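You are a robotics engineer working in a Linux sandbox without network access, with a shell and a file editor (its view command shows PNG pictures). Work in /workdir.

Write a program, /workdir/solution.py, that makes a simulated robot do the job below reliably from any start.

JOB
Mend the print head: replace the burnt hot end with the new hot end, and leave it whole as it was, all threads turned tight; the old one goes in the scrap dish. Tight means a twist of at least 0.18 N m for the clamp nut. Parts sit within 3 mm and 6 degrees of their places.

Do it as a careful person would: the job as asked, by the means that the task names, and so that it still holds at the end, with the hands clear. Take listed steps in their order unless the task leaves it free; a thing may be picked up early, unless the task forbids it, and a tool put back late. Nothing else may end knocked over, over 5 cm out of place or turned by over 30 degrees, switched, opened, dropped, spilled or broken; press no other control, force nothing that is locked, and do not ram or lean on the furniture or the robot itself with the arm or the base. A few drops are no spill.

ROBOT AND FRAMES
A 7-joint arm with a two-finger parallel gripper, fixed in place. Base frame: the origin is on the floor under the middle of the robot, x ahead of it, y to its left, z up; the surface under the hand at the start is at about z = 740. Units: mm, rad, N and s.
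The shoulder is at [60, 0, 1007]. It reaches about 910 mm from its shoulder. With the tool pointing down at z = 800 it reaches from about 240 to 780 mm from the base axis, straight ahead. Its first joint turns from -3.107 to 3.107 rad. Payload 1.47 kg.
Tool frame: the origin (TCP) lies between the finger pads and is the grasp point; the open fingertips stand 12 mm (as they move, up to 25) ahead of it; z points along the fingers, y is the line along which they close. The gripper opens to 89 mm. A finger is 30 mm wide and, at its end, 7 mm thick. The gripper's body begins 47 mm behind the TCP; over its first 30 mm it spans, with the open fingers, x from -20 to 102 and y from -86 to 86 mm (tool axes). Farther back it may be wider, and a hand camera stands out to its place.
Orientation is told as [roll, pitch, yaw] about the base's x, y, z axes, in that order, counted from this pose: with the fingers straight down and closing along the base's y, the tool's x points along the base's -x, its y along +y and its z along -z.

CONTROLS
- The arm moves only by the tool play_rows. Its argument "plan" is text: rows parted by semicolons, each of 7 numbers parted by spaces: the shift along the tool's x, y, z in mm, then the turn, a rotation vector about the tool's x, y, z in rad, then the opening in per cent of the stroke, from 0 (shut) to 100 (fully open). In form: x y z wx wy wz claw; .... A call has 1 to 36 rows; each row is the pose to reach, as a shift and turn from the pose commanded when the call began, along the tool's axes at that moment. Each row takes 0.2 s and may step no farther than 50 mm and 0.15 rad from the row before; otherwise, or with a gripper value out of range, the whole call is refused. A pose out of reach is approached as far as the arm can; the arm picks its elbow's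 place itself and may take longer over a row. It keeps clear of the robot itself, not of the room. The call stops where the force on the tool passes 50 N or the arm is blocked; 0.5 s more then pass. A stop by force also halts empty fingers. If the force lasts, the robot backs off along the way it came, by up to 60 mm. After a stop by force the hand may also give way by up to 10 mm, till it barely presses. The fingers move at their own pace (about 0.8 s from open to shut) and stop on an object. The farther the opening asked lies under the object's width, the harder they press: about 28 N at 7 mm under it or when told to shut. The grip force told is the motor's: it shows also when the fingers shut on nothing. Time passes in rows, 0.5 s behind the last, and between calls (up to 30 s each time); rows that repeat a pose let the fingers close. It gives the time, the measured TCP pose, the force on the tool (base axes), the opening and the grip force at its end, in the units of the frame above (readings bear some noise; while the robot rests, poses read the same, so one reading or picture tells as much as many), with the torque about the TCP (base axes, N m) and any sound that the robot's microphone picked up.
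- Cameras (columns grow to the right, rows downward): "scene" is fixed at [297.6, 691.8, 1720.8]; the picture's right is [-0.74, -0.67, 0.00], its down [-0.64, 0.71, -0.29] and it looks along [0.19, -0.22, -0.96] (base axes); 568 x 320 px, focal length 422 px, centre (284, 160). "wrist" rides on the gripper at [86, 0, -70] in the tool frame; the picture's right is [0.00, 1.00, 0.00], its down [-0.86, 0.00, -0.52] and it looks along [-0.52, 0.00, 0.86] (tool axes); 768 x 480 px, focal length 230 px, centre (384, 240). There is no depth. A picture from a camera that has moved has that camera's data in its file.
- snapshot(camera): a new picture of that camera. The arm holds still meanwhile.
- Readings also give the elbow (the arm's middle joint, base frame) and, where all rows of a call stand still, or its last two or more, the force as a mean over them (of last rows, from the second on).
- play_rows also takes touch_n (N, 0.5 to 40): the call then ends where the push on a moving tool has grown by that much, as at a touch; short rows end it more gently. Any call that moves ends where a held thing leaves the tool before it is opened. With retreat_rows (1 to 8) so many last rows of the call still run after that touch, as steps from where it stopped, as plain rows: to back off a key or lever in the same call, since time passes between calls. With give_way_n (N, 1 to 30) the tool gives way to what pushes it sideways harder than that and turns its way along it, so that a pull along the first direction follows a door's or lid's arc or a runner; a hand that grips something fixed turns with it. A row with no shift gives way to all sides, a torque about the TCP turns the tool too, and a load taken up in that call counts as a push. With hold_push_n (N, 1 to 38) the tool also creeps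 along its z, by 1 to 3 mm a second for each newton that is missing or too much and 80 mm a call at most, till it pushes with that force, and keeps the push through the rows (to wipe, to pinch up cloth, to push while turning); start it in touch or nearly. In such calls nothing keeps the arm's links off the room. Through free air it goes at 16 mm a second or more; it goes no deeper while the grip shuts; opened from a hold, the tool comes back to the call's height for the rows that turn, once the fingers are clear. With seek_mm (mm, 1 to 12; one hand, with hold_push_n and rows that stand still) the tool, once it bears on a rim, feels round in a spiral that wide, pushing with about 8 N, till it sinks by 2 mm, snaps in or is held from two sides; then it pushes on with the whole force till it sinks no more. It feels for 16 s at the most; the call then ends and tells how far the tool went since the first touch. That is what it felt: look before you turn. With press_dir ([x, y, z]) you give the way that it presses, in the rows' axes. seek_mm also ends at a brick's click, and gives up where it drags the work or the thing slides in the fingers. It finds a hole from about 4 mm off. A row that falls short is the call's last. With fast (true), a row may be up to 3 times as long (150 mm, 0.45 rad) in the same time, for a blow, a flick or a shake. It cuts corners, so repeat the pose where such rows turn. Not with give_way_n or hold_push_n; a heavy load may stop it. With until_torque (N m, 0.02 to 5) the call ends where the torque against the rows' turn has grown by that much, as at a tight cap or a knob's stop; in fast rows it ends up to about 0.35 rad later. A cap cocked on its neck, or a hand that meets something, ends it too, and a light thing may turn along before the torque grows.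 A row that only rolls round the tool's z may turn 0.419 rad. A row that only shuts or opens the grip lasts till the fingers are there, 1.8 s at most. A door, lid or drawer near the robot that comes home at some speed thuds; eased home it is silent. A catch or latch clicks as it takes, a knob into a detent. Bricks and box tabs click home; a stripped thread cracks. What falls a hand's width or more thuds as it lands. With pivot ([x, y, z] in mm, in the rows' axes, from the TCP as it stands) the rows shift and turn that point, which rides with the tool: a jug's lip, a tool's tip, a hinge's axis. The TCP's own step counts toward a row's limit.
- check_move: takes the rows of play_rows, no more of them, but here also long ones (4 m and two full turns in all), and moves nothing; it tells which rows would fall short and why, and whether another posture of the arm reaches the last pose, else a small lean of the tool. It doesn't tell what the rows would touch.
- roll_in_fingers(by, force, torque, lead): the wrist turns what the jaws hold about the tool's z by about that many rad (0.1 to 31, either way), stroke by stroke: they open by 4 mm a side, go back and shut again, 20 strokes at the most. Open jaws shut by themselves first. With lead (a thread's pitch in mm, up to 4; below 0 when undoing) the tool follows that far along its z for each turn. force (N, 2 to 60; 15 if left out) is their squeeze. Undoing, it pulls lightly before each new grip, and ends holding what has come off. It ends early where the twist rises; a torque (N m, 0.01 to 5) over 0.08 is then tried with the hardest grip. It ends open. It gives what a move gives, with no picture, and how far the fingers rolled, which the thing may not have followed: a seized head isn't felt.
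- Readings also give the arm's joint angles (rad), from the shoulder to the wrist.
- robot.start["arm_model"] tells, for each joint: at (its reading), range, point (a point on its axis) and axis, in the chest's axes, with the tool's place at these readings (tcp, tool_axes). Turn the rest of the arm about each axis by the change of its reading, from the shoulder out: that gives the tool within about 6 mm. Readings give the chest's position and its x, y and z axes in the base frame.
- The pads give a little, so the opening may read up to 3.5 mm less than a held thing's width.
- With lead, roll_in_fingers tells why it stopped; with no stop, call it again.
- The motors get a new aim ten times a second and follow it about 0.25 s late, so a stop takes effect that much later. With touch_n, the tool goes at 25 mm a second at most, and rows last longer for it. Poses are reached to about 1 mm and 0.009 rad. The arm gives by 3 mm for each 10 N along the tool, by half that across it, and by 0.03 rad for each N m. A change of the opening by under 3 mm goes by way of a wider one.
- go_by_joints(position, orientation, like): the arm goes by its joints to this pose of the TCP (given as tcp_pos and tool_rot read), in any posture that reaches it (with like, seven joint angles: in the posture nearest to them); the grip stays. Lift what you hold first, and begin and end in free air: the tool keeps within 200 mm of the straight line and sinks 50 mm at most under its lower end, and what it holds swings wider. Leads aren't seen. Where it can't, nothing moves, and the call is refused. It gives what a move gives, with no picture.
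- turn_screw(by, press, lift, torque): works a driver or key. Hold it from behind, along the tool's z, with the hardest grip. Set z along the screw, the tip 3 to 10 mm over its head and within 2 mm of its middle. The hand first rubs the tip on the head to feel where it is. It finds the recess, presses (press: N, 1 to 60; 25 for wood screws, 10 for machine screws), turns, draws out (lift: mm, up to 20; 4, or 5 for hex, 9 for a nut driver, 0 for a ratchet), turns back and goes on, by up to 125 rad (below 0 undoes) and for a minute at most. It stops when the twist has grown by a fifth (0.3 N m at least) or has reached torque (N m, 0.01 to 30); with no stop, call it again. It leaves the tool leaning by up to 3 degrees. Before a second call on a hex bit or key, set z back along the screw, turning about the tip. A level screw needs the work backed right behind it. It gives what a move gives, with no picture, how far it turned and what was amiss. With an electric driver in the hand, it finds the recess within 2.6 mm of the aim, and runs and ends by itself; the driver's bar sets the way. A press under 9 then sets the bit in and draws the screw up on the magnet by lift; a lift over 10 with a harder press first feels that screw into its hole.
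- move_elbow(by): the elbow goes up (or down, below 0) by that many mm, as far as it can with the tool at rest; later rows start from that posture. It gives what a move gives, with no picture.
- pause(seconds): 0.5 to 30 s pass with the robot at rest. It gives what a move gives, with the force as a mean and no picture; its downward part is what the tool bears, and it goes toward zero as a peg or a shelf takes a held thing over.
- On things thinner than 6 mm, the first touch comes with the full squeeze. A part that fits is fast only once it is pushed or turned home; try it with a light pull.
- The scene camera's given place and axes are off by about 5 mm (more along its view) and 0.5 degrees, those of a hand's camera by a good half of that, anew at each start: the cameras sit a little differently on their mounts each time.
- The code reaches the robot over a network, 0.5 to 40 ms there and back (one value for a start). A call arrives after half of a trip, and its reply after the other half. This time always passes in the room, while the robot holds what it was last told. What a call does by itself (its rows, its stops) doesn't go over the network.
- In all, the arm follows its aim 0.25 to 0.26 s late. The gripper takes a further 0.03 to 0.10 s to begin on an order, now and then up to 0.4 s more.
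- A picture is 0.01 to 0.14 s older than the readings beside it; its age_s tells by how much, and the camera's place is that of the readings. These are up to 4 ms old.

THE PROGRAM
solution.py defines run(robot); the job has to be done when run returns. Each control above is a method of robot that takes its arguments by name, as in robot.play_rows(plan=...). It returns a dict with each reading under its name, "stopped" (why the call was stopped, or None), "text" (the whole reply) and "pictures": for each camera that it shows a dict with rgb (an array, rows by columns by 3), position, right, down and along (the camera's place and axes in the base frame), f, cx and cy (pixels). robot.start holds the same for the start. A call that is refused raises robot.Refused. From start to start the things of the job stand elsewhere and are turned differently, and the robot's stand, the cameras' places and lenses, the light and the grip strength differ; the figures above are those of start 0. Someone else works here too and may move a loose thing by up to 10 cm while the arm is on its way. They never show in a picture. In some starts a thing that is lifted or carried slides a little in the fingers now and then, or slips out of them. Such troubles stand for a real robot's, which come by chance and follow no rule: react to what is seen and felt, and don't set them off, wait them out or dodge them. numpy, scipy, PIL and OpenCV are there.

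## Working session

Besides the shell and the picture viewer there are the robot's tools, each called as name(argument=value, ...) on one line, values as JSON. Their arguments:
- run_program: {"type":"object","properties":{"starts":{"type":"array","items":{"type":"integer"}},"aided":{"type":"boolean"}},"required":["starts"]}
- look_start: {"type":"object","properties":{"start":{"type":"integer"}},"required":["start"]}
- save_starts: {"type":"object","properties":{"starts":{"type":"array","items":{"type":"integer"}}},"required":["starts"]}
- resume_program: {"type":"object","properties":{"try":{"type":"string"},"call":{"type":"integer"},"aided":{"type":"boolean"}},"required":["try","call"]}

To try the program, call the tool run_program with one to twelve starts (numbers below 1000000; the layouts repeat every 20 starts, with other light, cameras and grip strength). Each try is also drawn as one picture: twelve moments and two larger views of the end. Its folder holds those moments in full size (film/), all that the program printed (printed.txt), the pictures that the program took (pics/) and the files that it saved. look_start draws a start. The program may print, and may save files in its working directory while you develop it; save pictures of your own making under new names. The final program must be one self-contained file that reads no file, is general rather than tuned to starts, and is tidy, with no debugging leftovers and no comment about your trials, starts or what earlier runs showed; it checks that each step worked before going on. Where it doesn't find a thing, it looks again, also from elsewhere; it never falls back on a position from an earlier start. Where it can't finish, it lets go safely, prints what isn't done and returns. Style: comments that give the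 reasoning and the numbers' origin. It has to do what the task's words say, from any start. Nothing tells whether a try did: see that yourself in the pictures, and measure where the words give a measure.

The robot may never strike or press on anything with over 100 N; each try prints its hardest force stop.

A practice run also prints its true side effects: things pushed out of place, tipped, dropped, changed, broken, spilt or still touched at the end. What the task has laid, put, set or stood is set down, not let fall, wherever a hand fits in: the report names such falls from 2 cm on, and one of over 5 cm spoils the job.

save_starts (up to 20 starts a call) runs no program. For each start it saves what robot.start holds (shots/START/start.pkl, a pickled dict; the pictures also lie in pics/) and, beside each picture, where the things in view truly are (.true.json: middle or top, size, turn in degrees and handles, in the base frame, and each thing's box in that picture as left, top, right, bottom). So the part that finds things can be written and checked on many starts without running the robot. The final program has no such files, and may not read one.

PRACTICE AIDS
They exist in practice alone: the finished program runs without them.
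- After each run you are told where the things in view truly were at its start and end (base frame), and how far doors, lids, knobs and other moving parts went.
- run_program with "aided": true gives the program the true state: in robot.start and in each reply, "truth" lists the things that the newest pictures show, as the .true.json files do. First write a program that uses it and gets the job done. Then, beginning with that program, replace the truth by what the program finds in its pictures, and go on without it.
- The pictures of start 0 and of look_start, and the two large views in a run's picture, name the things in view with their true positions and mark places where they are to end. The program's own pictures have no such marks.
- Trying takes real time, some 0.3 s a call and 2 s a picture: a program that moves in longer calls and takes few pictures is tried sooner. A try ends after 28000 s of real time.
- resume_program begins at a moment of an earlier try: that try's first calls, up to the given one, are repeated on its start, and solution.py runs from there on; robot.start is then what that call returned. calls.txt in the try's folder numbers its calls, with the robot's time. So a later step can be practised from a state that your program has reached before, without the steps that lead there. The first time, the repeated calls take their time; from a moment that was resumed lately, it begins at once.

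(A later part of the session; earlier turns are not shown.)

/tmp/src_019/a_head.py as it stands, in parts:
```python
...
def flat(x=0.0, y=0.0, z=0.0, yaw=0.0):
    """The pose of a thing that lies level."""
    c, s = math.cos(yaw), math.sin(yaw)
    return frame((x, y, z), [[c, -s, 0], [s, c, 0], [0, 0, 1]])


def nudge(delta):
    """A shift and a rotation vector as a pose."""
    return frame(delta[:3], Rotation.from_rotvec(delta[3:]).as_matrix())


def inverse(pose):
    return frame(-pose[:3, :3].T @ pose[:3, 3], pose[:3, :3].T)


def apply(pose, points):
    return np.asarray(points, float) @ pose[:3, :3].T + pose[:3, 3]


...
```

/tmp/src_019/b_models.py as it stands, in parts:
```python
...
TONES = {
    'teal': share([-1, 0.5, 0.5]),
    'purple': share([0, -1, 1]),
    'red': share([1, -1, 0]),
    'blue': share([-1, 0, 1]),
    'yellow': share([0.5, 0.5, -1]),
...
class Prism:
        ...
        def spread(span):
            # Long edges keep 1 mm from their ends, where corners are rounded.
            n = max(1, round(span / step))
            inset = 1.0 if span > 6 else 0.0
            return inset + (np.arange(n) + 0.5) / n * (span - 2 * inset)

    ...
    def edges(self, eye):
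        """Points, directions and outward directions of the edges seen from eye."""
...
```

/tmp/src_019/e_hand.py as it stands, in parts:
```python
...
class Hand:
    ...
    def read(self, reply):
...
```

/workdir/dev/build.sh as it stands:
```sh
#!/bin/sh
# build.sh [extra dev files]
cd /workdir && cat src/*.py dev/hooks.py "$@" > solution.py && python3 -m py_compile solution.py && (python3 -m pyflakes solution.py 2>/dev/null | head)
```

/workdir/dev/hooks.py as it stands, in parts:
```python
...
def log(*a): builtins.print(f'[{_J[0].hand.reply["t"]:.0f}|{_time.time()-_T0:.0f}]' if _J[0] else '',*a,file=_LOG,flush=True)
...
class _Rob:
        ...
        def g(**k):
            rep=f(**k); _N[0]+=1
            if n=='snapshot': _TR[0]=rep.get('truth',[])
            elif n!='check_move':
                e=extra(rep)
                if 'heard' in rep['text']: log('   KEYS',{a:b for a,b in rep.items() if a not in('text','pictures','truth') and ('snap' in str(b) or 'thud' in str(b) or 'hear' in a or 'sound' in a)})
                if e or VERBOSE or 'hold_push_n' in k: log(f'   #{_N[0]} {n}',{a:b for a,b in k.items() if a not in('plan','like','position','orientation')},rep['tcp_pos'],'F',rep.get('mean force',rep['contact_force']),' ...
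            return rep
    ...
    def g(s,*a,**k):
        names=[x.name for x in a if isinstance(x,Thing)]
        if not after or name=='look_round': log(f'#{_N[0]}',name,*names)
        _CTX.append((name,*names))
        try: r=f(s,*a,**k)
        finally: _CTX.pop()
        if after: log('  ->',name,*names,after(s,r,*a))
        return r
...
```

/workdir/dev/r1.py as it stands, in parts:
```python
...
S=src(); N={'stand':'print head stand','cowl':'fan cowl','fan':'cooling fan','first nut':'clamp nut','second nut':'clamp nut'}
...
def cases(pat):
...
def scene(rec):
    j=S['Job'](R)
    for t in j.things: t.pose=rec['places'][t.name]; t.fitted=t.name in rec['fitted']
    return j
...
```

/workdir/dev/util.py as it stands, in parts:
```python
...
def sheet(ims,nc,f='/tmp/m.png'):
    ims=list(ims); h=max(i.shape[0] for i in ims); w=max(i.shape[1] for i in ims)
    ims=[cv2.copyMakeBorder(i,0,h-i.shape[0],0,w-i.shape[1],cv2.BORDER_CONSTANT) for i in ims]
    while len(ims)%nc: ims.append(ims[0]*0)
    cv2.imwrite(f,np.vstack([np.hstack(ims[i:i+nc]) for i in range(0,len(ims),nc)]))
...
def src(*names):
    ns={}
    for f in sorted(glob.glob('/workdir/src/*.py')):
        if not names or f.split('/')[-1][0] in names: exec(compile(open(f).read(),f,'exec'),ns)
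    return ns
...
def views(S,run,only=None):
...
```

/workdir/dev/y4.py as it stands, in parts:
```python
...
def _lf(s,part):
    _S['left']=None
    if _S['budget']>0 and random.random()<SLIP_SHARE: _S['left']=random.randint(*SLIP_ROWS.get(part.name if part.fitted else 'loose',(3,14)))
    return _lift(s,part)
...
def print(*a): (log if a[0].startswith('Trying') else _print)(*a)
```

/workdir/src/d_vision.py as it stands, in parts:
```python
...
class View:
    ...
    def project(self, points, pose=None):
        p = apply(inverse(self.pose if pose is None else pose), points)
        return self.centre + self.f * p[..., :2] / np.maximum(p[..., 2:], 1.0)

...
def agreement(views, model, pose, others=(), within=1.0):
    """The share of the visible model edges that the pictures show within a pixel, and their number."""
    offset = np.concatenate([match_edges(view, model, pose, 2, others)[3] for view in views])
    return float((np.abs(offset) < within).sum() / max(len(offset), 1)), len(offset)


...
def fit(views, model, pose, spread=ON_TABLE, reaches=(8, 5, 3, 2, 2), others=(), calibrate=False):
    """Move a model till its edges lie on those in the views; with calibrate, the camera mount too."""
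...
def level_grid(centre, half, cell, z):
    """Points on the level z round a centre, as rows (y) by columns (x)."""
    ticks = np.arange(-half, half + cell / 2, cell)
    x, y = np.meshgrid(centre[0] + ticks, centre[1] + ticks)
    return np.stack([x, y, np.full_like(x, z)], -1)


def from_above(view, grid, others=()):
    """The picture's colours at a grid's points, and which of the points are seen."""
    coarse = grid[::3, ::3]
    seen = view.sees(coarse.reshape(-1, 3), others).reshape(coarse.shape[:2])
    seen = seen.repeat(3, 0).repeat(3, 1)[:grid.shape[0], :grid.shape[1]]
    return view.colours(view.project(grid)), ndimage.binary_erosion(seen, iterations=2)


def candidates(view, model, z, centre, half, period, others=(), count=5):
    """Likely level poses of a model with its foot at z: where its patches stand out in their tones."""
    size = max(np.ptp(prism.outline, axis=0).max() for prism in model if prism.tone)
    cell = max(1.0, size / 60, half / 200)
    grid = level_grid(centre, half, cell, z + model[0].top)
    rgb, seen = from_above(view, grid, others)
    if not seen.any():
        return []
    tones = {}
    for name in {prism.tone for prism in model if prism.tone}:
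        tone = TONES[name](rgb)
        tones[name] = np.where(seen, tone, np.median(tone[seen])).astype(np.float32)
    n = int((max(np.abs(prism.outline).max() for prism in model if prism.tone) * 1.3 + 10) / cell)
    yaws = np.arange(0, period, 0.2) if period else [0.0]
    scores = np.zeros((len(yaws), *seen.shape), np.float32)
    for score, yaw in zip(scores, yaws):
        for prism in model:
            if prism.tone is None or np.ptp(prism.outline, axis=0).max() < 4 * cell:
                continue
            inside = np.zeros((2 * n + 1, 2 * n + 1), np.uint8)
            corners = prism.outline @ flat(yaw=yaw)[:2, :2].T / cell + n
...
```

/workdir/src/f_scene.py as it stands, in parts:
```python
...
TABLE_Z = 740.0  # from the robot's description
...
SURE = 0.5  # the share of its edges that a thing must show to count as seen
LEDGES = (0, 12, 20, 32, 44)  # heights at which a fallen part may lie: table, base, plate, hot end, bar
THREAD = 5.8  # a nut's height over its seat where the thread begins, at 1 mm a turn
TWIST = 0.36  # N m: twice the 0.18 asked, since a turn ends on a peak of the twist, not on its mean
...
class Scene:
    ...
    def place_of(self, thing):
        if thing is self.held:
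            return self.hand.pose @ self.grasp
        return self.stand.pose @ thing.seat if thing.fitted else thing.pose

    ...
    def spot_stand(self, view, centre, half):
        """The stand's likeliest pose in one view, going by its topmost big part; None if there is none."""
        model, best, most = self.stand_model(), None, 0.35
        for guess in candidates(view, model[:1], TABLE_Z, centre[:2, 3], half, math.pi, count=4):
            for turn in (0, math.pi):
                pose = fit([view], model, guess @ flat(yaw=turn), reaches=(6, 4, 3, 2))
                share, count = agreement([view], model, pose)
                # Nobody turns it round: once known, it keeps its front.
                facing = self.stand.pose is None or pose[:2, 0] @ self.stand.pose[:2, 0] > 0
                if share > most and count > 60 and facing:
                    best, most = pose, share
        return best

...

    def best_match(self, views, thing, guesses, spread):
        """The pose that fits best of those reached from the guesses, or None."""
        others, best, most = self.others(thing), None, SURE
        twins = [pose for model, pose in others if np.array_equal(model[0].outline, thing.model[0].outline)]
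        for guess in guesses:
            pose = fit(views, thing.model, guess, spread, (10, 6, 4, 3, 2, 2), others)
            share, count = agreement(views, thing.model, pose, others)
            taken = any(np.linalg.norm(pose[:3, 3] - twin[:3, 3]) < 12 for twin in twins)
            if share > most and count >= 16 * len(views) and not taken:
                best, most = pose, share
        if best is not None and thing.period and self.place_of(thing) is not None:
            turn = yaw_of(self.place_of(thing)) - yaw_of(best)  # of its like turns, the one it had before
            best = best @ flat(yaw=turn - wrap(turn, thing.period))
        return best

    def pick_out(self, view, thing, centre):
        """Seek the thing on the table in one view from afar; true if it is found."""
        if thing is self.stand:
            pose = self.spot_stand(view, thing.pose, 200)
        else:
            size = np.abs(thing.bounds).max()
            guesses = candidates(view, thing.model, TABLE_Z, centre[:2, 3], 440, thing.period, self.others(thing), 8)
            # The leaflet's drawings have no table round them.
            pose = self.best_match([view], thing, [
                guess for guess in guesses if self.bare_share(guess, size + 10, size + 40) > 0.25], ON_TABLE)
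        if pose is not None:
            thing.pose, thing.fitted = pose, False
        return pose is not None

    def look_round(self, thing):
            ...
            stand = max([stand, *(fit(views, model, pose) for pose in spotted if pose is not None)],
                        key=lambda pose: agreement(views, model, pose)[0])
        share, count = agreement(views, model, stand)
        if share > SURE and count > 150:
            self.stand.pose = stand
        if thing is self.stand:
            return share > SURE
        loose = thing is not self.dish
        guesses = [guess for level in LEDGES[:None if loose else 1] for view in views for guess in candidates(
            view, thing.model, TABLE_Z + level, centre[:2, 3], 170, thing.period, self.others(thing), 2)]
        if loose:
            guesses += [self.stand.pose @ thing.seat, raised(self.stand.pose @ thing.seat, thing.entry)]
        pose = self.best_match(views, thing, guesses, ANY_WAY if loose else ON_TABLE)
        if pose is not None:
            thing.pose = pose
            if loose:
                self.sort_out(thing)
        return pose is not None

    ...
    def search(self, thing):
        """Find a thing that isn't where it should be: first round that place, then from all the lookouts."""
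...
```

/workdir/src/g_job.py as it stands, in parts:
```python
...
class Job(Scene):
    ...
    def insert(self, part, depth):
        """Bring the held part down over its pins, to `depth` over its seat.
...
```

```bash
cd /workdir && python3 - <<'E'
p='src/d_vision.py'; s=open(p).read()
a=s.index('def candidates('); b=s.index('    n = int((max(np.abs')
s=s[:a]+'''def candidates(views, model, z, centre, half, period, others=(), count=5):
    """Likely level poses of a model with its foot at z: where its patches stand out in their tones."""
    size = max(np.ptp(prism.outline, axis=0).max() for prism in model if prism.tone)
    cell = max(1.5, size / 50, half / 200)
    grid = level_grid(centre, half, cell, z + model[0].top)
    rgb, shown = map(np.array, zip(*(from_above(view, grid, others) for view in views)))
    seen = shown.any(0)
    if not seen.any():
        return []
    tones = {}
    for name in {prism.tone for prism in model if prism.tone}:
        # In the mean of several views, only what lies at this very level stays sharp.
        tone = (TONES[name](rgb) * shown).sum(0) / np.maximum(shown.sum(0), 1)
        tones[name] = np.where(seen, tone, np.median(tone[seen])).astype(np.float32)
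'''+s[b:]
open(p,'w').write(s)
p='src/f_scene.py'; s=open(p).read()
s=s.replace("candidates(view, model[:1]","candidates([view], model[:1]")
s=s.replace("            guesses = candidates(view, thing.model, TABLE_Z, centre[:2, 3], 440, thing.period, self.others(thing), 8)",
"            guesses = candidates([view], thing.model, TABLE_Z, centre[:2, 3], 440, thing.period,\n                                 self.others(thing), count=8)")
s=s.replace('''        guesses = [guess for level in LEDGES[:None if loose else 1] for view in views for guess in candidates(
            view, thing.model, TABLE_Z + level, centre[:2, 3], 170, thing.period, self.others(thing), 2)]
''','''        guesses = [guess for level in LEDGES[:None if loose else 1] for guess in candidates(
            views, thing.model, TABLE_Z + level, centre[:2, 3], 170, thing.period, self.others(thing), count=3)]
''')
a=s.index('    def best_match('); b=s.index('        if best is not None and thing.period')
s=s[:a]+'''    def best_match(self, views, thing, guesses, spread):
        """The pose that fits best of those reached from the guesses, or None."""
        others, fits = self.others(thing), []
        twins = [pose for model, pose in others if np.array_equal(model[0].outline, thing.model[0].outline)]

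        def weigh(guess):
            pose = fit(views, thing.model, guess, spread, (10, 6, 4, 3, 2, 2), others)
            share, count = agreement(views, thing.model, pose, others)
            taken = any(np.linalg.norm(pose[:3, 3] - twin[:3, 3]) < 12 for twin in twins)
            sunk = apply(pose, thing.model[0].corners)[:, 2].min() < TABLE_Z - 8
            if count >= 16 * len(views) and not taken and not sunk:
                # By number as well as share: a pose half inside the stand borrows a few of its edges.
                fits.append((count * (share - 0.3), share, pose))
                fits.sort(key=lambda entry: -entry[0])

        for guess in guesses:
            weigh(guess)
        if spread[3] and fits and fits[0][1] < 0.75:  # a steep slant is out of a level guess's reach
            for _, _, pose in fits[:3]:
                for turn in ((0.5, 0), (-0.5, 0), (0, 0.5), (0, -0.5)):
                    weigh(pose @ flat(z=thing.model[0].top) @ nudge([0, 0, 0, *turn, 0])
                          @ flat(z=-thing.model[0].top))
        best = next((pose for _, share, pose in fits if share > SURE), None)
'''+s[b:]
open(p,'w').write(s)
E
time OMP_NUM_THREADS=1 OPENBLAS_NUM_THREADS=1 timeout 570 python3 dev/r1.py '019_*'
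```

```text
019_start41 119 burnt hot end: False fitted False z84 t0 ag0.03/401 err 75.9 true (25.0, 0) 10s
019_start41 247 first nut: False fitted False z68 t0 ag0.09/150 err 19.5 true (53.0, 90) 5s
019_start42 25 cowl: True fitted False z21 t0 ag0.84/444 err 1.1 true (21.0, 180) 3s
019_start42 85 first nut: True fitted False z2 t2 ag0.79/150 err 5.0 true (7.0, 180) 3s
019_start42 142 second nut: True fitted True z47 t0 ag0.31/150 err 6.0 true (53.0, 0) 3s
019_start42 209 burnt hot end: True fitted False z7 t0 ag0.91/404 err 0.4 true (7.0, 180) 7s
019_start42 219 burnt hot end: True fitted False z7 t0 ag0.92/403 err 1.2 true (7.0, 180) 8s
019_start43 156 second nut: True fitted False z2 t2 ag0.79/150 err 4.8 true (7.0, 180) 3s
019_start43 175 second nut: True fitted False z2 t0 ag0.79/150 err 4.9 true (7.0, 180) 2s
019_start43 442 first nut: True fitted False z3 t1 ag0.75/150 err 4.4 true (7.0, 180) 3s
019_start44 74 first nut: True fitted True z47 t0 ag0.23/150 err 6.0 true (53.0, 0) 4s
019_start45 38 cowl: True fitted False z21 t0 ag0.80/444 err 0.4 true (21.0, 180) 2s
019_start45 105 second nut: True fitted False z2 t2 ag0.77/150 err 4.7 true (7.0, 180) 5s
019_start45 125 second nut: True fitted False z3 t0 ag0.66/150 err 4.5 true (7.0, 180) 5s
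019_start45 354 second nut: True fitted False z3 t2 ag0.75/150 err 4.5 true (7.0, 180) 5s
019_start46 23 cowl: True fitted False z21 t0 ag0.86/436 err 1.0 true (21.0, 180) 2s
019_start47 236 first nut: True fitted True z47 t0 ag0.23/150 err 6.0 true (53.0, 0) 2s
019_start47 291 second nut: True fitted True z47 t0 ag0.27/150 err 6.0 true (53.0, 0) 3s
019_start48 23 cowl: True fitted False z30 t8 ag0.87/359 err 0.5 true (30.0, 172) 2s
019_start48 145 burnt hot end: False fitted False z84 t0 ag0.14/406 err 69.7 true (22.0, 159) 11s
72 cases 20 bad; time 4.607263565063477 10.827566385269165
real	2m52.429s
user	5m32.387s
sys	0m1.800s
```

```bash
cd /workdir && cat > /tmp/q.py <<'E'
import sys; sys.path.insert(0,'/workdir/dev')
from r1 import *
ims=[]
for run,n0 in (('019_start41',119),('019_start48',145)):
    c=[c for c in cases(run) if c[1][0]==n0][0]; run,ns,name,t=c
    V=views(S,run,ns); vs=[V[n] for n in ns]; j=scene(vs[0].rec); th=[x for x in j.things if x.name==name][0]
    print(t['centre'],t['yaw'])
    for L in S['LEDGES']:
        print(L,[(np.round(g[:2,3]).tolist(),round(math.degrees(S['yaw_of'](g)))) for g in S['candidates'](vs,th.model,740+L,j.place_of(th)[:2,3],170,th.period,j.others(th),4)])
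    for v in vs:
        cc=v.project(np.array(t['centre'],float)).astype(int); lo=(cc-75).clip(0)
        ims.append(cv2.resize(v.rgb[lo[1]:lo[1]+150,lo[0]:lo[0]+150,::-1].astype(np.uint8),None,fx=2,fy=2))
sheet(ims,3)
E
python3 /tmp/q.py
```

```text
[546.0, 13.0, 765.0] -136.0
0 [([708.0, -66.0], 0), ([666.0, -18.0], -165), ([674.0, -67.0], 0), ([678.0, 11.0], 103)]
12 [([558.0, -1.0], -177), ([710.0, -67.0], -5), ([702.0, 12.0], -96), ([666.0, -15.0], -165)]
20 [([558.0, 0.0], -165), ([704.0, 18.0], -85), ([546.0, 12.0], 23), ([711.0, -69.0], -177)]
32 [([558.0, 8.0], -5), ([692.0, 14.0], -85), ([696.0, -16.0], 172), ([695.0, -58.0], -85)]
44 [([692.0, -18.0], 172), ([551.0, 20.0], -51), ([689.0, -49.0], -85), ([665.0, 8.0], 103)]
[751.0, -80.0, 762.0] -5.0
0 [([756.0, -97.0], 160), ([745.0, -143.0], -16), ([735.0, -62.0], 80), ([706.0, -134.0], -16)]
12 [([754.0, -97.0], 160), ([741.0, -85.0], 126), ([730.0, -59.0], 80), ([768.0, -83.0], -16)]
20 [([759.0, -95.0], 160), ([702.0, -110.0], -16), ([697.0, -137.0], 172), ([721.0, -50.0], 80)]
32 [([579.0, 8.0], 92), ([757.0, -94.0], -165), ([604.0, 28.0], -85), ([729.0, -64.0], 69)]
44 [([577.0, 1.0], -96), ([619.0, 31.0], -177), ([756.0, -92.0], -108), ([598.0, 13.0], 149)]
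```

View /tmp/m.png

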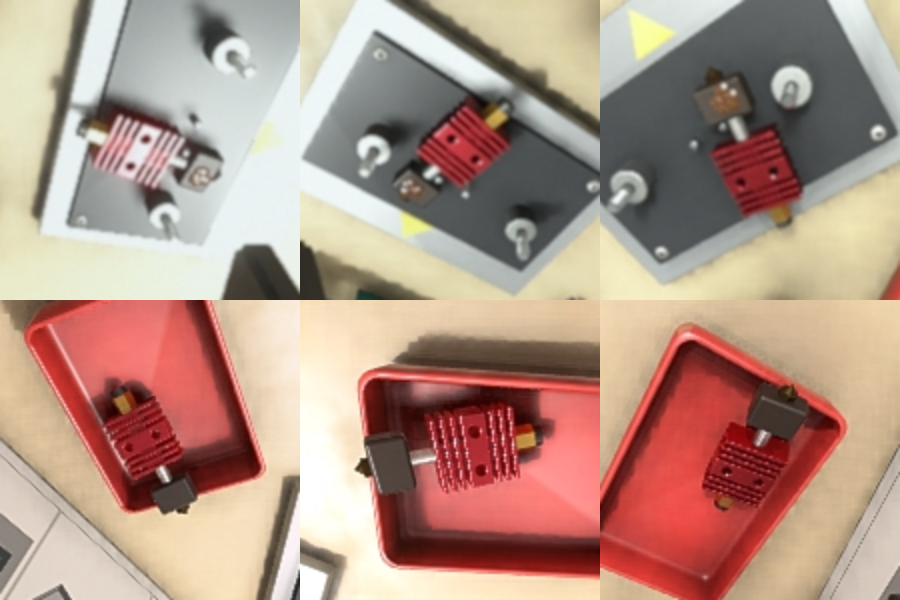

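```bash
cd /workdir && python3 - <<'E'
p='src/f_scene.py'; s=open(p).read()
a=s.index('        if spread[3] and fits and fits[0][1] < 0.75:'); b=s.index('        best = next((pose for')
s=s[:a]+'''        # A fallen part may lie aslant, or one of its patches on a like colour: so shake up a poor fit.
        top = flat(z=thing.model[0].top)
        for leaders in (3, 1, 1):
            if spread[3] and fits and fits[0][1] < 0.75:
                for _, _, pose in fits[:leaders]:
                    for shake in SHAKES:
                        weigh(pose @ top @ nudge(shake) @ inverse(top))
'''+s[b:]
s=s.replace('''THREAD = 5.8''','''SHAKES = [*np.diag([6, 6, 8, 0.5, 0.5, 0.4]), *-np.diag([6, 6, 8, 0.5, 0.5, 0.4]),
          *np.outer([1, 2, 3], [0, 0, 0, 0, 0, math.pi / 2])]
THREAD = 5.8''')
open(p,'w').write(s)
E
time OMP_NUM_THREADS=1 OPENBLAS_NUM_THREADS=1 timeout 570 python3 dev/r1.py '019_*' hot; dev/build.sh dev/y4.py
```

```text
019_start42 209 burnt hot end: True fitted False z7 t0 ag0.91/404 err 0.4 true (7.0, 180) 7s
019_start42 219 burnt hot end: True fitted False z7 t0 ag0.92/403 err 1.2 true (7.0, 180) 11s
019_start48 145 burnt hot end: True fitted False z22 t21 ag0.64/406 err 0.2 true (22.0, 159) 21s
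12 cases 3 bad; time 12.396913886070251 25.882570266723633
real	1m17.105s
user	2m26.544s
sys	0m0.492s
```

```bash
cd /workdir && sed -i "s/^SLIP_ROWS=.*/SLIP_ROWS={'cowl':(9,24),'clamp bar':(5,22),'loose':(4,22)}/; s/(3,14)))/(4,18)))/" dev/y4.py && dev/build.sh dev/y4.py && cat > dev/slips.py <<'E'
import re,glob,sys
for d in sorted(glob.glob('/workdir/runs/'+sys.argv[1])):
    L=open(d+'/log.txt').read().split('\n'); out=[]
    for i,l in enumerate(L):
        m=re.search(r'FORCED SLIP (.*) at \[(.*)\]',l)
        if m:
            t='?'
            for k in L[i:i+12]:
                n=re.search(r'best_match '+m[1]+r'.*TRUE \[(.*)\] y.* t(\d+)',k)
                if n: t=n[2]+'@%d'%(float(n[1].split()[2])-740); break
            xyz=','.join(str(round(float(v))) for v in m[2].split())
            out.append(f'{m[1].split()[-1] if "hot" not in m[1] else "hot"}[{xyz}]:{t}')
        m=re.search(r'Trying again: (.*)',l)
        if m and not any('FORCED' in k for k in L[i-5:i]): out.append('<%d %s>'%(i+1,m[1][:46]))
    print(d.split('/')[-1],' '.join(out))
E
```

```text
(no output)
```

run_program(starts=[49,50,51,52,53,54,55,56], aided=true)

```text
start 49: the program ran to its end; ended at 1344 s after 439 calls; force stops 0; side effects: none; picture: runs/020_start49/film.png
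truly, at the start (base frame, mm): print head stand middle [540.0, 53.0, 765.0], turned -65.0 degrees; new hot end middle [564.0, 229.0, 747.0], turned -155.0 degrees; cooling fan middle [540.0, 53.0, 785.0], turned -65.0 degrees; fan cowl middle [540.0, 53.0, 779.0], turned -65.0 degrees; burnt hot end middle [532.0, 49.0, 765.0], turned -65.0 degrees; dish top [605.0, -136.0, 744.0], turned -92.0 degrees; short spacer middle [495.0, 410.0, 745.0], turned -90.0 degrees; pillar middle [495.0, 460.0, 757.0], turned -90.0 degrees; short spacer middle [545.0, 410.0, 745.0], turned -90.0 degrees; pillar middle [545.0, 460.0, 757.0], turned -90.0 degrees; long spacer middle [595.0, 410.0, 751.0], turned -90.0 degrees; pillar middle [595.0, 460.0, 757.0], turned -90.0 degrees
truly, at the end (base frame, mm): print head stand middle [538.0, 54.0, 765.0], turned -63.0 degrees; new hot end middle [530.0, 49.0, 765.0], turned -63.0 degrees; clamp bar middle [538.0, 53.0, 780.0], turned -64.0 degrees; cooling fan middle [538.0, 54.0, 785.0], turned -63.0 degrees; fan cowl middle [538.0, 54.0, 779.0], turned -63.0 degrees; burnt hot end middle [604.0, -137.0, 751.0], turned 178.0 degrees; dish top [605.0, -136.0, 744.0], turned -92.0 degrees; scrap dish middle [605.0, -136.0, 754.0], turned -92.0 degrees; print head leaflet middle [852.0, 2.0, 873.0], turned -89.0 degrees; short spacer middle [545.0, 410.0, 745.0], turned -90.0 degrees; long spacer middle [595.0, 410.0, 751.0], turned -90.0 degrees; short spacer middle [495.0, 410.0, 745.0], turned -90.0 degrees; thumb nut middle [650.0, 410.0, 747.0], turned -90.0 degrees; pillar middle [545.0, 460.0, 757.0], turned -90.0 degrees; pillar middle [495.0, 460.0, 757.0], turned -90.0 degrees; pillar middle [595.0, 460.0, 757.0],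 turned -90.0 degrees
The new hot end is in, the head is whole and tight, and the burnt one is in the scrap dish.

start 50: the program ran to its end; ended at 254 s after 100 calls; force stops 0; side effects: none; picture: runs/020_start50/film.png
truly, at the start (base frame, mm): print head stand middle [570.0, 192.0, 765.0], turned -73.0 degrees; new hot end middle [768.0, 405.0, 747.0], turned -34.0 degrees; cooling fan middle [570.0, 192.0, 785.0], turned -73.0 degrees; fan cowl middle [570.0, 192.0, 779.0], turned -73.0 degrees; burnt hot end middle [561.0, 189.0, 765.0], turned -73.0 degrees; dish top [724.0, 49.0, 744.0], turned -93.0 degrees; scrap dish middle [724.0, 49.0, 754.0], turned -93.0 degrees
truly, at the end (base frame, mm): print head stand middle [570.0, 192.0, 765.0], turned -73.0 degrees; new hot end middle [768.0, 405.0, 747.0], turned -34.0 degrees; clamp bar middle [570.0, 192.0, 780.0], turned -72.0 degrees; clamp nut middle [451.0, 294.0, 753.0], turned -67.0 degrees; fan cowl middle [422.0, 152.0, 761.0], turned -71.0 degrees; burnt hot end middle [561.0, 189.0, 765.0], turned -73.0 degrees; dish top [724.0, 49.0, 744.0], turned -93.0 degrees; short spacer middle [545.0, 510.0, 745.0], turned -90.0 degrees; short spacer middle [595.0, 510.0, 745.0], turned -90.0 degrees; pillar middle [545.0, 560.0, 757.0], turned -90.0 degrees; long spacer middle [645.0, 510.0, 751.0], turned -90.0 degrees; pillar middle [595.0, 560.0, 757.0], turned -90.0 degrees; pillar middle [645.0, 560.0, 757.0], turned -90.0 degrees; thumb nut middle [700.0, 510.0, 747.0], turned -90.0 degrees; scrap dish middle [724.0, 49.0, 754.0], turned -93.0 degrees; pillar middle [695.0, 560.0, 757.0], turned -90.0 degrees
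Stopped: row 1 steps farther than a row can; nothing moved. Not done: take off the first nut; take off the second nut; take off the clamp bar; put the burnt hot end into the scrap dish; fit the new hot end; fit the clamp bar; fit the first nut; fit the second nut; fit the fan; fit the cowl.

start 51: the program ran to its end; ended at 499 s after 196 calls; force stops 0; side effects: none; picture: runs/020_start51/film.png
truly, at the start (base frame, mm): print head stand middle [475.0, 117.0, 765.0], turned -80.0 degrees; new hot end middle [622.0, 103.0, 747.0], turned -86.0 degrees; clamp bar middle [475.0, 117.0, 780.0], turned -80.0 degrees; cooling fan middle [475.0, 117.0, 785.0], turned -80.0 degrees; fan cowl middle [475.0, 117.0, 779.0], turned -80.0 degrees; burnt hot end middle [465.0, 115.0, 765.0], turned -80.0 degrees; dish top [685.0, -12.0, 744.0], turned -75.0 degrees; scrap dish middle [685.0, -12.0, 754.0], turned -75.0 degrees
truly, at the end (base frame, mm): print head stand middle [475.0, 117.0, 765.0], turned -80.0 degrees; new hot end middle [622.0, 103.0, 747.0], turned -86.0 degrees; clamp bar middle [339.0, 255.0, 748.0], turned -52.0 degrees; cooling fan middle [451.0, 230.0, 745.0], turned -57.0 degrees; clamp nut middle [370.0, 108.0, 747.0], turned 5.0 degrees; clamp nut middle [585.0, 169.0, 747.0], turned 170.0 degrees; fan cowl middle [503.0, -72.0, 761.0], turned -109.0 degrees; burnt hot end middle [359.0, 22.0, 747.0], turned 163.0 degrees; dish top [685.0, -12.0, 744.0], turned -75.0 degrees; scrap dish middle [685.0, -12.0, 754.0], turned -75.0 degrees
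Stopped: row 1 steps farther than a row can; nothing moved. Not done: put the burnt hot end into the scrap dish; fit the new hot end; fit the clamp bar; fit the first nut; fit the second nut; fit the fan; fit the cowl.

start 52: the program ran to its end; ended at 1364 s after 572 calls; force stops 0; side effects: none; picture: runs/020_start52/film.png
truly, at the start (base frame, mm): print head stand middle [535.0, 82.0, 765.0], turned -87.0 degrees; new hot end middle [525.0, 384.0, 747.0], turned -84.0 degrees; clamp bar middle [535.0, 82.0, 780.0], turned -87.0 degrees; cooling fan middle [535.0, 82.0, 785.0], turned -87.0 degrees; fan cowl middle [535.0, 82.0, 779.0], turned -87.0 degrees; burnt hot end middle [526.0, 81.0, 765.0], turned -87.0 degrees; dish top [690.0, 41.0, 744.0], turned -95.0 degrees; scrap dish middle [690.0, 41.0, 754.0], turned -95.0 degrees
truly, at the end (base frame, mm): print head stand middle [534.0, 82.0, 765.0], turned -87.0 degrees; new hot end middle [525.0, 81.0, 765.0], turned -87.0 degrees; clamp bar middle [534.0, 81.0, 780.0], turned 92.0 degrees; cooling fan middle [498.0, -74.0, 745.0], turned -107.0 degrees; clamp nut middle [532.0, 126.0, 787.0], turned -87.0 degrees; clamp nut middle [527.0, 220.0, 747.0], turned -141.0 degrees; fan cowl middle [383.0, 80.0, 761.0], turned -83.0 degrees; burnt hot end middle [692.0, 40.0, 751.0], turned 175.0 degrees; dish top [690.0, 41.0, 744.0], turned -95.0 degrees; short spacer middle [495.0, 510.0, 745.0], turned -90.0 degrees; short spacer middle [545.0, 510.0, 745.0], turned -90.0 degrees; scrap dish middle [690.0, 41.0, 754.0], turned -95.0 degrees; long spacer middle [595.0, 510.0, 751.0], turned -90.0 degrees; thumb nut middle [650.0, 510.0, 747.0], turned -90.0 degrees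; pillar middle [495.0, 560.0, 757.0], turned -90.0 degrees; pillar middle [545.0, 560.0, 757.0], turned -90.0 degrees
Stopped: the second nut can not be brought into a good grip. Not done: fit the second nut; fit the fan; fit the cowl.

start 53: the program ran to its end; ended at 815 s after 299 calls; force stops 0; side effects: none; picture: runs/020_start53/film.png
truly, at the start (base frame, mm): print head stand middle [619.0, 239.0, 765.0], turned -99.0 degrees; new hot end middle [596.0, 408.0, 747.0], turned 73.0 degrees; cooling fan middle [619.0, 239.0, 785.0], turned -99.0 degrees; fan cowl middle [619.0, 239.0, 779.0], turned -99.0 degrees; burnt hot end middle [610.0, 241.0, 765.0], turned -99.0 degrees; dish top [792.0, 119.0, 744.0], turned -76.0 degrees
truly, at the end (base frame, mm): print head stand middle [619.0, 239.0, 765.0], turned -99.0 degrees; new hot end middle [596.0, 408.0, 747.0], turned 73.0 degrees; clamp bar middle [391.0, 283.0, 748.0], turned -81.0 degrees; cooling fan middle [542.0, 106.0, 745.0], turned -110.0 degrees; clamp nut middle [616.0, 87.0, 747.0], turned 60.0 degrees; clamp nut middle [523.0, 352.0, 747.0], turned 23.0 degrees; fan cowl middle [502.0, 240.0, 761.0], turned -95.0 degrees; burnt hot end middle [684.0, 196.0, 755.0], turned -38.0 degrees; dish top [792.0, 119.0, 744.0], turned -76.0 degrees; scrap dish middle [792.0, 119.0, 754.0], turned -76.0 degrees; print head leaflet middle [968.0, 123.0, 873.0], turned -89.0 degrees; long spacer middle [695.0, 510.0, 751.0], turned -90.0 degrees; short spacer middle [645.0, 510.0, 745.0], turned -90.0 degrees; thumb nut middle [750.0, 510.0, 747.0], turned -90.0 degrees; short spacer middle [595.0, 510.0, 745.0], turned -90.0 degrees; pillar middle [695.0,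 560.0, 757.0], turned -90.0 degrees
Stopped: the same step keeps going wrong. Not done: put the burnt hot end into the scrap dish; fit the new hot end; fit the clamp bar; fit the first nut; fit the second nut; fit the fan; fit the cowl.

start 54: the program ran to its end; ended at 944 s after 434 calls; force stops 0; side effects: none; picture: runs/020_start54/film.png
truly, at the start (base frame, mm): print head stand middle [611.0, 337.0, 765.0], turned -143.0 degrees; new hot end middle [671.0, 179.0, 747.0], turned 92.0 degrees; clamp bar middle [611.0, 337.0, 780.0], turned -143.0 degrees; cooling fan middle [611.0, 337.0, 785.0], turned -143.0 degrees; fan cowl middle [611.0, 337.0, 779.0], turned -143.0 degrees; burnt hot end middle [605.0, 345.0, 765.0], turned -143.0 degrees; dish top [648.0, 26.0, 744.0], turned -108.0 degrees; scrap dish middle [648.0, 26.0, 754.0], turned -108.0 degrees
truly, at the end (base frame, mm): print head stand middle [611.0, 337.0, 765.0], turned -144.0 degrees; new hot end middle [671.0, 179.0, 747.0], turned 92.0 degrees; clamp bar middle [611.0, 337.0, 780.0], turned -143.0 degrees; cooling fan middle [443.0, 329.0, 745.0], turned 130.0 degrees; clamp nut middle [549.0, 193.0, 747.0], turned -105.0 degrees; clamp nut middle [499.0, 413.0, 747.0], turned 45.0 degrees; fan cowl middle [468.0, 234.0, 761.0], turned -141.0 degrees; burnt hot end middle [605.0, 345.0, 765.0], turned -143.0 degrees; dish top [648.0, 26.0, 744.0], turned -108.0 degrees; short spacer middle [545.0, 560.0, 745.0], turned -90.0 degrees; short spacer middle [595.0, 560.0, 745.0], turned -90.0 degrees; long spacer middle [645.0, 560.0, 751.0], turned -90.0 degrees; pillar middle [545.0, 610.0, 757.0], turned -90.0 degrees; pillar middle [595.0,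 610.0, 757.0], turned -90.0 degrees; pillar middle [645.0, 610.0, 757.0], turned -90.0 degrees; thumb nut middle [700.0, 560.0, 747.0], turned -90.0 degrees
Stopped: the same step keeps going wrong. Not done: take off the second nut; take off the clamp bar; put the burnt hot end into the scrap dish; fit the new hot end; fit the clamp bar; fit the first nut; fit the second nut; fit the fan; fit the cowl.

start 55: the program ran to its end; ended at 268 s after 96 calls; force stops 0; side effects: none; picture: runs/020_start55/film.png
truly, at the start (base frame, mm): print head stand middle [538.0, 92.0, 765.0], turned -121.0 degrees; new hot end middle [519.0, 260.0, 747.0], turned -54.0 degrees; cooling fan middle [538.0, 92.0, 785.0], turned -121.0 degrees; fan cowl middle [538.0, 92.0, 779.0], turned -121.0 degrees; burnt hot end middle [530.0, 96.0, 765.0], turned -121.0 degrees; dish top [634.0, -190.0, 744.0], turned -110.0 degrees; short spacer middle [495.0, 360.0, 745.0], turned -90.0 degrees; pillar middle [495.0, 410.0, 757.0], turned -90.0 degrees; short spacer middle [545.0, 360.0, 745.0], turned -90.0 degrees; pillar middle [545.0, 410.0, 757.0], turned -90.0 degrees; long spacer middle [595.0, 360.0, 751.0], turned -90.0 degrees; pillar middle [595.0, 410.0, 757.0], turned -90.0 degrees; thumb nut middle [650.0, 360.0, 747.0], turned -90.0 degrees; pillar middle [645.0, 410.0, 757.0], turned -90.0 degrees; thumb nut middle [700.0, 405.0, 747.0], turned -90.0 degrees; gearbox base middle [565.0, 585.0, 773.0], turned -90.0 degrees
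truly, at the end (base frame, mm): print head stand middle [538.0, 92.0, 765.0], turned -120.0 degrees; new hot end middle [519.0, 260.0, 747.0], turned -54.0 degrees; clamp bar middle [538.0, 92.0, 780.0], turned -120.0 degrees; cooling fan middle [493.0, -42.0, 745.0], turned -123.0 degrees; clamp nut middle [592.0, -155.0, 753.0], turned 76.0 degrees; clamp nut middle [516.0, 54.0, 787.0], turned -120.0 degrees; fan cowl middle [407.0, 137.0, 761.0], turned -121.0 degrees; burnt hot end middle [530.0, 97.0, 765.0], turned -120.0 degrees; dish top [634.0, -190.0, 744.0], turned -110.0 degrees; scrap dish middle [634.0, -190.0, 754.0], turned -110.0 degrees
Stopped: the first nut is nowhere to be seen. Not done: take off the first nut; take off the second nut; take off the clamp bar; put the burnt hot end into the scrap dish; fit the new hot end; fit the clamp bar; fit the first nut; fit the second nut; fit the fan; fit the cowl.

start 56: the program ran to its end; ended at 392 s after 128 calls; force stops 0; side effects: ph nut1 on the floor; picture: runs/020_start56/film.png
truly, at the start (base frame, mm): print head stand middle [567.0, 86.0, 765.0], turned -59.0 degrees; new hot end middle [716.0, 314.0, 747.0], turned -102.0 degrees; cooling fan middle [567.0, 86.0, 785.0], turned -59.0 degrees; fan cowl middle [567.0, 86.0, 779.0], turned -59.0 degrees; burnt hot end middle [559.0, 81.0, 765.0], turned -59.0 degrees; dish top [732.0, 62.0, 744.0], turned -102.0 degrees
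truly, at the end (base frame, mm): print head stand middle [567.0, 86.0, 765.0], turned -59.0 degrees; new hot end middle [716.0, 314.0, 747.0], turned -102.0 degrees; clamp bar middle [567.0, 86.0, 780.0], turned -59.0 degrees; cooling fan middle [464.0, 220.0, 745.0], turned -17.0 degrees; clamp nut middle [637.0, 172.0, 747.0], turned 40.0 degrees; fan cowl middle [465.0, 5.0, 761.0], turned -64.0 degrees; burnt hot end middle [559.0, 81.0, 765.0], turned -59.0 degrees; dish top [732.0, 62.0, 744.0], turned -102.0 degrees
Stopped: the second nut is nowhere to be seen. Not done: take off the second nut; take off the clamp bar; put the burnt hot end into the scrap dish; fit the new hot end; fit the clamp bar; fit the first nut; fit the second nut; fit the fan; fit the cowl.
```

```bash
cd /workdir && python3 dev/slips.py '020_*' | cut -c1-900; for s in 50 51; do tail -9 runs/020_start$s/log.txt | cut -c1-210; done
```

```text
020_start49 cowl[12,-152,34]:0@0 fan[32,-27,62]:24@8 nut[-44,0,67]:0@46 nut[65,103,34]:0@0 bar[-228,-44,48]:0@0 hot[14,-2,59]:0@18 hot[-46,34,59]:0@18 bar[-189,-38,48]:0@0 nut[-44,0,54]:0@46 nut[62,81,34]:0@0 fan[104,-92,34]:0@0 cowl[0,0,55]:0@18
020_start50 cowl[-2,-14,62]:0@19 fan[33,-27,62]:162@6 nut[-93,-72,48]:?
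020_start51 cowl[146,-4,62]:5@6 fan[-110,11,62]:0@0 nut[-40,-13,67]:90@49 nut[-31,120,34]:0@0 bar[-158,-114,43]:0@0 hot[35,38,59]:0@18
020_start52 cowl[-1,-1,62]:0@19 fan[109,-31,50]:16@6 nut[-113,-1,36]:0@0 nut[-100,-61,48]:180@0 <78 the second nut does not lie flat.> <92 the second nut does not lie flat.> <106 the second nut does not lie flat.> <120 the second nut does not lie flat.> bar[-126,77,48]:0@0 hot[32,82,36]:20@9 hot[-187,8,34]:0@0 bar[-31,22,59]:20@7 <199 the fingers did not get round the clamp bar.> <246 the fingers did not get round the first nut.> nut[-140,-2,-5]:? nut[-140,0,15]:180@0
020_start53 cowl[23,-125,34]:0@0 fan[146,-54,25]:0@0 nut[-44,0,66]:0@46 nut[-100,-115,38]:0@0 bar[0,0,59]:0@32 hot[35,74,59]:21@8 <91 the fingers did not get round the burnt hot en> <98 the fingers did not get round the burnt hot en> <105 the fingers did not get round the burnt hot en> <112 the fingers did not get round the burnt hot en> <119 the fingers did not get round the burnt hot en> <126 the fingers did not get round the burnt hot en> <133 the fingers did not get round the burnt hot en> <140 the fingers did not get round the burnt hot en> <147 the fingers did not get round the burnt hot en> <154 the fingers did not get round the burnt hot en> <161 the fingers did not get round the burnt hot en>
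020_start54 cowl[148,-2,62]:8@9 fan[23,-16,62]:21@44 <45 the fingers did not get round the fan.> <54 the fan slipped out of the fingers.> nut[98,61,38]:28@4 nut[45,-128,48]:180@0 <107 the second nut does not lie flat.> <121 the second nut does not lie flat.> <135 the second nut does not lie flat.> <149 the second nut does not lie flat.> <163 the second nut does not lie flat.> <177 the second nut does not lie flat.> <191 the second nut does not lie flat.> <205 the second nut does not lie flat.> <219 the second nut does not lie flat.> <233 the second nut does not lie flat.> <247 the second nut does not lie flat.>
020_start55 cowl[26,-113,48]:0@0 fan[147,26,34]:0@0 nut[-5,69,48]:0@40
020_start56 cowl[17,-125,34]:0@0 fan[-163,-22,43]:0@0 nut[-36,38,59]:0@0 nut[44,0,67]:0@0
[214|237] #86 look_round first nut
[224|258]   -> best_match first nut [461.04 298.54 749.74] y39.2 t71.7 (0.5333333333333333, 150) 
[224|258]   -> look_round first nut True fitted False [461.04 298.54 749.74] y39.2 t71.7 stand [568.83 191.6  740.  ] y-72.8 t0.0
[224|258] #92 take_off first nut
[245|274]   pic96 first nut [460.95 298.71 749.72] y39.2 t71.7 d[-0.    0.19 -0.  ] ag 0.48/50 REJECTED 
[245|274] #96 look_round first nut
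[245|278]    #97 play_rows {} [431.4, 269.8, 889.3] F [0.3, -0.6, -0.6] o 88.8 q7 1.152 out of reach, approached as far as the arm can: row 20 (row 20: joint 1, 5 at its end (1 is at the shoulder); short by 1.0
[252|278] PRINT Stopped: row 1 steps farther than a row can; nothing moved. Not done: take off the first nut; take off the second nut; take off the clamp bar; put the burnt hot end into the scrap dish; fit the 
[254|280] end
[479|613]    #183 play_rows {} [633.1, -17.1, 809.4] F [0.4, 0.3, -0.3] o 30.0 q7 -1.274 out of reach, approached as far as the arm can: row 1 (row 1: the arm is stretched; short by 8.0 mm and 0.105 rad)
[480|614]    #184 play_rows {'touch_n': 4.0} [633.7, -17.4, 810.1] F [-0.8, 0.6, -0.9] o 30.0 q7 -1.279 out of reach, approached as far as the arm can: row 1 (row 1: the arm is stretched; short by 5.0 mm and 0.
[481|618]    #185 play_rows {'touch_n': 3} [635.3, -16.8, 804.6] F [0.2, 0.4, 0.8] o 30.0 q7 -1.368 out of reach, approached as far as the arm can: row 5 (row 5: joint 6 at its end (1 is at the shoulder); short
[483|619] PRINT Stopped: row 1 steps farther than a row can; nothing moved. Not done: put the burnt hot end into the scrap dish; fit the new hot end; fit the clamp bar; fit the first nut; fit the second nut; fi
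[483|619] #185 park burnt hot end
[491|638]    #190 play_rows {'touch_n': 3} [355.6, 12.4, 772.9] F [0.6, -0.1, 0.0] o 30.0 q7 -1.932 stopped in row 10: touch
[493|638]   -> set_down True 0.1
[495|642]   pic193 burnt hot end [355.5   12.74 740.  ] y163.1 t0.0 d[-0.5  -0.74  0.  ] ag 0.88/136  TRUE [356.08  12.44 740.  ] y163.0 t0
[499|645] end
```

```bash
cd /workdir && grep -n -A22 "FORCED SLIP burnt" runs/020_start51/log.txt | cut -c1-250 | head -26; echo; sed -n '84,98p' runs/020_start53/log.txt | cut -c1-220; grep -n "^17[0-9] \|^18[0-2] " runs/020_start51/plays.txt | cut -c1-100 | head -3; head -c 600 runs/020_start51/plays.txt
```

```text
87:[412|508] FORCED SLIP burnt hot end at [34.98 38.05 58.98] row 9 of 20
88-[416|513] Trying again: the burnt hot end slipped out of the fingers.
89-[416|513] #149 look_round burnt hot end
90-[434|540]   -> best_match burnt hot end [515.26  89.7  758.26] y-22.3 t0.7 (0.7990074441687345, 403) TRUE [514.84  90.27 758.  ] y-22.0 t0
91-[434|540]   -> look_round burnt hot end True fitted False [515.26  89.7  758.26] y-22.3 t0.7 stand [474.82 116.22 740.  ] y-79.8 t0.0
92-[434|540] #157 scrap burnt hot end
93-[447|554]   pic160 burnt hot end [515.03  89.57 758.26] y-22.0 t0.7 d[-0.16 -0.21 -0.  ] ag 0.93/136  TRUE [514.84  90.27 758.  ] y-22.0 t0
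94-[451|559]   -> take_hold burnt hot end False tool [515.7  88.1 791. ] y68.1 t179.1 grasp [ 0.82 -1.57 32.73] o 29.8
95-[452|562] #164 park burnt hot end
96-[457|576]    #167 play_rows {'touch_n': 3} [354.7, 11.5, 773.1] F [-0.5, -1.1, 0.1] o 29.8 q7 1.524 stopped in row 8: touch
97-[459|576]   -> set_down True 0.4
98-[462|580]   pic170 burnt hot end [356.11  11.72 740.  ] y-59.3 t0.0 d[1.07 0.89 0.  ] ag 0.91/136  TRUE [356.57  12.15 740.  ] y-59.0 t0
99-[466|585]   pic173 burnt hot end [356.53  11.85 740.  ] y-59.4 t0.0 d[0.1  0.43 0.  ] ag 0.93/136  TRUE [356.57  12.15 740.  ] y-59.0 t0
100-[470|591]   pic177 burnt hot end [356.53  11.64 740.  ] y-59.5 t0.0 d[ 0.05 -0.1   0.  ] ag 0.86/83  TRUE [356.66  12.   740.  ] y-60.0 t0
101-[470|591]   -> take_hold burnt hot end True tool [357.   11.9 772.8] y30.6 t179.9 grasp [-0.53  0.05 32.8 ] o 30.0
102-[474|606]    #179 play_rows {} [631.9, -16.7, 809.5] F [-0.4, 0.2, -0.9] o 30.0 q7 -1.236 out of reach, approached as far as the arm can: row 11 (row 11: the arm is stretched; short by 5.0 mm and 0.07 rad)
103-[477|608]    #180 play_rows {} [632.0, -16.7, 809.8] F [-0.4, -0.6, -0.5] o 30.0 q7 -1.237 out of reach, approached as far as the arm can: row 1 (row 1: the arm is stretched; short by 10.0 mm and 0.122 rad)
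104-[478|609]   pic181 scrap dish [685.63 -12.45 740.  ] y105.3 t0.0 d[1.67 0.11 0.  ] ag 0.84/73  TRUE [685. -12. 740.] y-75.0 t0
105-[478|611]    #182 play_rows {} [632.5, -17.1, 809.6] F [-0.9, -0.8, 0.3] o 30.0 q7 -1.246 out of reach, approached as far as the arm can: row 3 (row 3: the arm is stretched; short by 10.0 mm and 0.122 rad)
106-[479|613]    #183 play_rows {} [633.1, -17.1, 809.4] F [0.4, 0.3, -0.3] o 30.0 q7 -1.274 out of reach, approached as far as the arm can: row 1 (row 1: the arm is stretched; short by 8.0 mm and 0.105 rad)
107-[480|614]    #184 play_rows {'touch_n': 4.0} [633.7, -17.4, 810.1] F [-0.8, 0.6, -0.9] o 30.0 q7 -1.279 out of reach, approached as far as the arm can: row 1 (row 1: the arm is stretched; short by 5.0 mm and 0.052 rad)
108-[481|618]    #185 play_rows {'touch_n': 3} [635.3, -16.8, 804.6] F [0.2, 0.4, 0.8] o 30.0 q7 -1.368 out of reach, approached as far as the arm can: row 5 (row 5: joint 6 at its end (1 is at the shoulder); short by 5.0 mm and 0.017 rad)
109-[483|619] PRINT Stopped: row 1 steps farther than a row can; nothing moved. Not done: put the burnt hot end into the scrap dish; fit the new hot end; fit the clamp bar; fit the first nut; fit the second nut; fit the fan; fit the cowl.

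[443|517] Trying again: the burnt hot end slipped out of the fingers.
[443|517] #154 look_round burnt hot end
[455|539]   -> best_match burnt hot end [686.7  204.62 747.44] y-37.7 t22.2 (0.866504854368932, 412) TRUE [687.58 204.48 748.52] y-38.0 t21
[455|539]   -> look_round burnt hot end True fitted False [686.7  204.62 747.44] y-37.7 t22.2 stand [618.95 238.95 740.  ] y-98.4 t0.0
[455|539] #160 scrap burnt hot end
[473|554]   pic164 burnt hot end [686.59 204.34 747.45] y-38.1 t22.2 d[ 0.08 -0.29  0.  ] ag 0.83/135  TRUE [687.58 204.48 748.52] y-38.0 t21
[474|556]    #166 play_rows {'touch_n': 4.0} [688.6, 203.8, 779.1] F [-0.6, -0.1, 1.2] o 59.9 q7 -0.422 stopped in row 3: touch
[476|557] Trying again: the fingers did not get round the burnt hot end.
[476|557] #167 look_round burnt hot end
[488|577]   -> best_match burnt hot end [686.79 204.43 747.71] y-38.1 t21.8 (0.9247572815533981, 412) TRUE [687.61 204.39 748.5 ] y-38.0 t21
[488|577]   -> look_round burnt hot end True fitted False [686.79 204.43 747.71] y-38.1 t21.8 stand [619.09 238.84 740.  ] y-98.4 t0.0
[488|577] #173 scrap burnt hot end
[505|590]   pic177 burnt hot end [686.87 204.34 747.67] y-38.0 t21.8 d[ 0.13 -0.02  0.  ] ag 0.82/136  TRUE [687.61 204.39 748.5 ] y-38.0 t21
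[506|592]    #179 play_rows {'touch_n': 4.0} [688.7, 204.6, 779.1] F [-0.2, -0.5, 0.7] o 59.9 q7 -0.429 stopped in row 3: touch
[508|593] Trying again: the fingers did not get round the burnt hot end.grep: runs/020_start51/plays.txt: No such file or directory
head: cannot open 'runs/020_start51/plays.txt' for reading: No such file or directory
```

View /workdir/runs/020_start51/film.png

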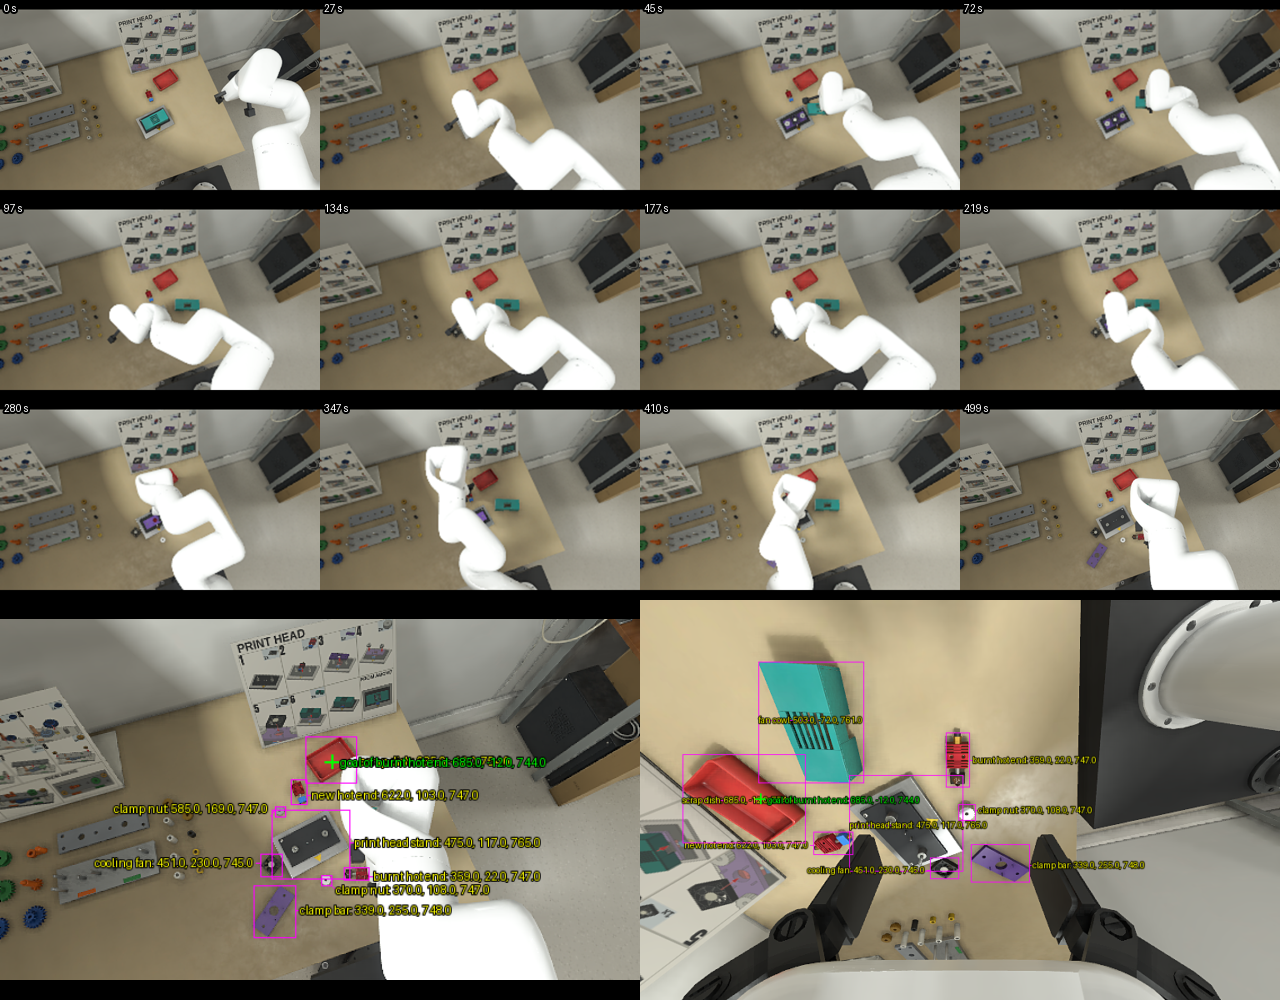

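```bash
cd /workdir && grep -c "out of reach" runs/018_*/log.txt runs/019_*/log.txt runs/020_*/log.txt | grep -v ":0"; grep -h "out of reach" runs/018_*/log.txt runs/019_*/log.txt | head -4 | cut -c1-230; python3 - <<'E'
import sys; sys.path.insert(0,'/workdir/dev')
from util import *
S=src(); ims=[]
def crop(v,p,box=45,s=4):
    c=v.project(np.array(p,float)).astype(int); lo=(c-box).clip(0)
    return cv2.resize(v.rgb[lo[1]:lo[1]+2*box,lo[0]:lo[0]+2*box,::-1].astype(np.uint8),(280,280),interpolation=cv2.INTER_CUBIC)
V=views(S,'020_start50'); ns=[n for n,v in V.items() if ('look_round','fan') in v.rec['ctx']][:3]
t=[t for t in V[ns[0]].rec['truth'] if t['name']=='cooling fan'][0]
for n in ns: ims.append(crop(V[n],t['centre'],45))
for s in (50,51,52): ims.append(cv2.resize(cv2.imread(f'/workdir/runs/020_start{s}/free.png'),(280,280),interpolation=cv2.INTER_NEAREST))
sheet(ims,3)
E
```

```text
runs/020_start50/log.txt:1
runs/020_start51/log.txt:6
```

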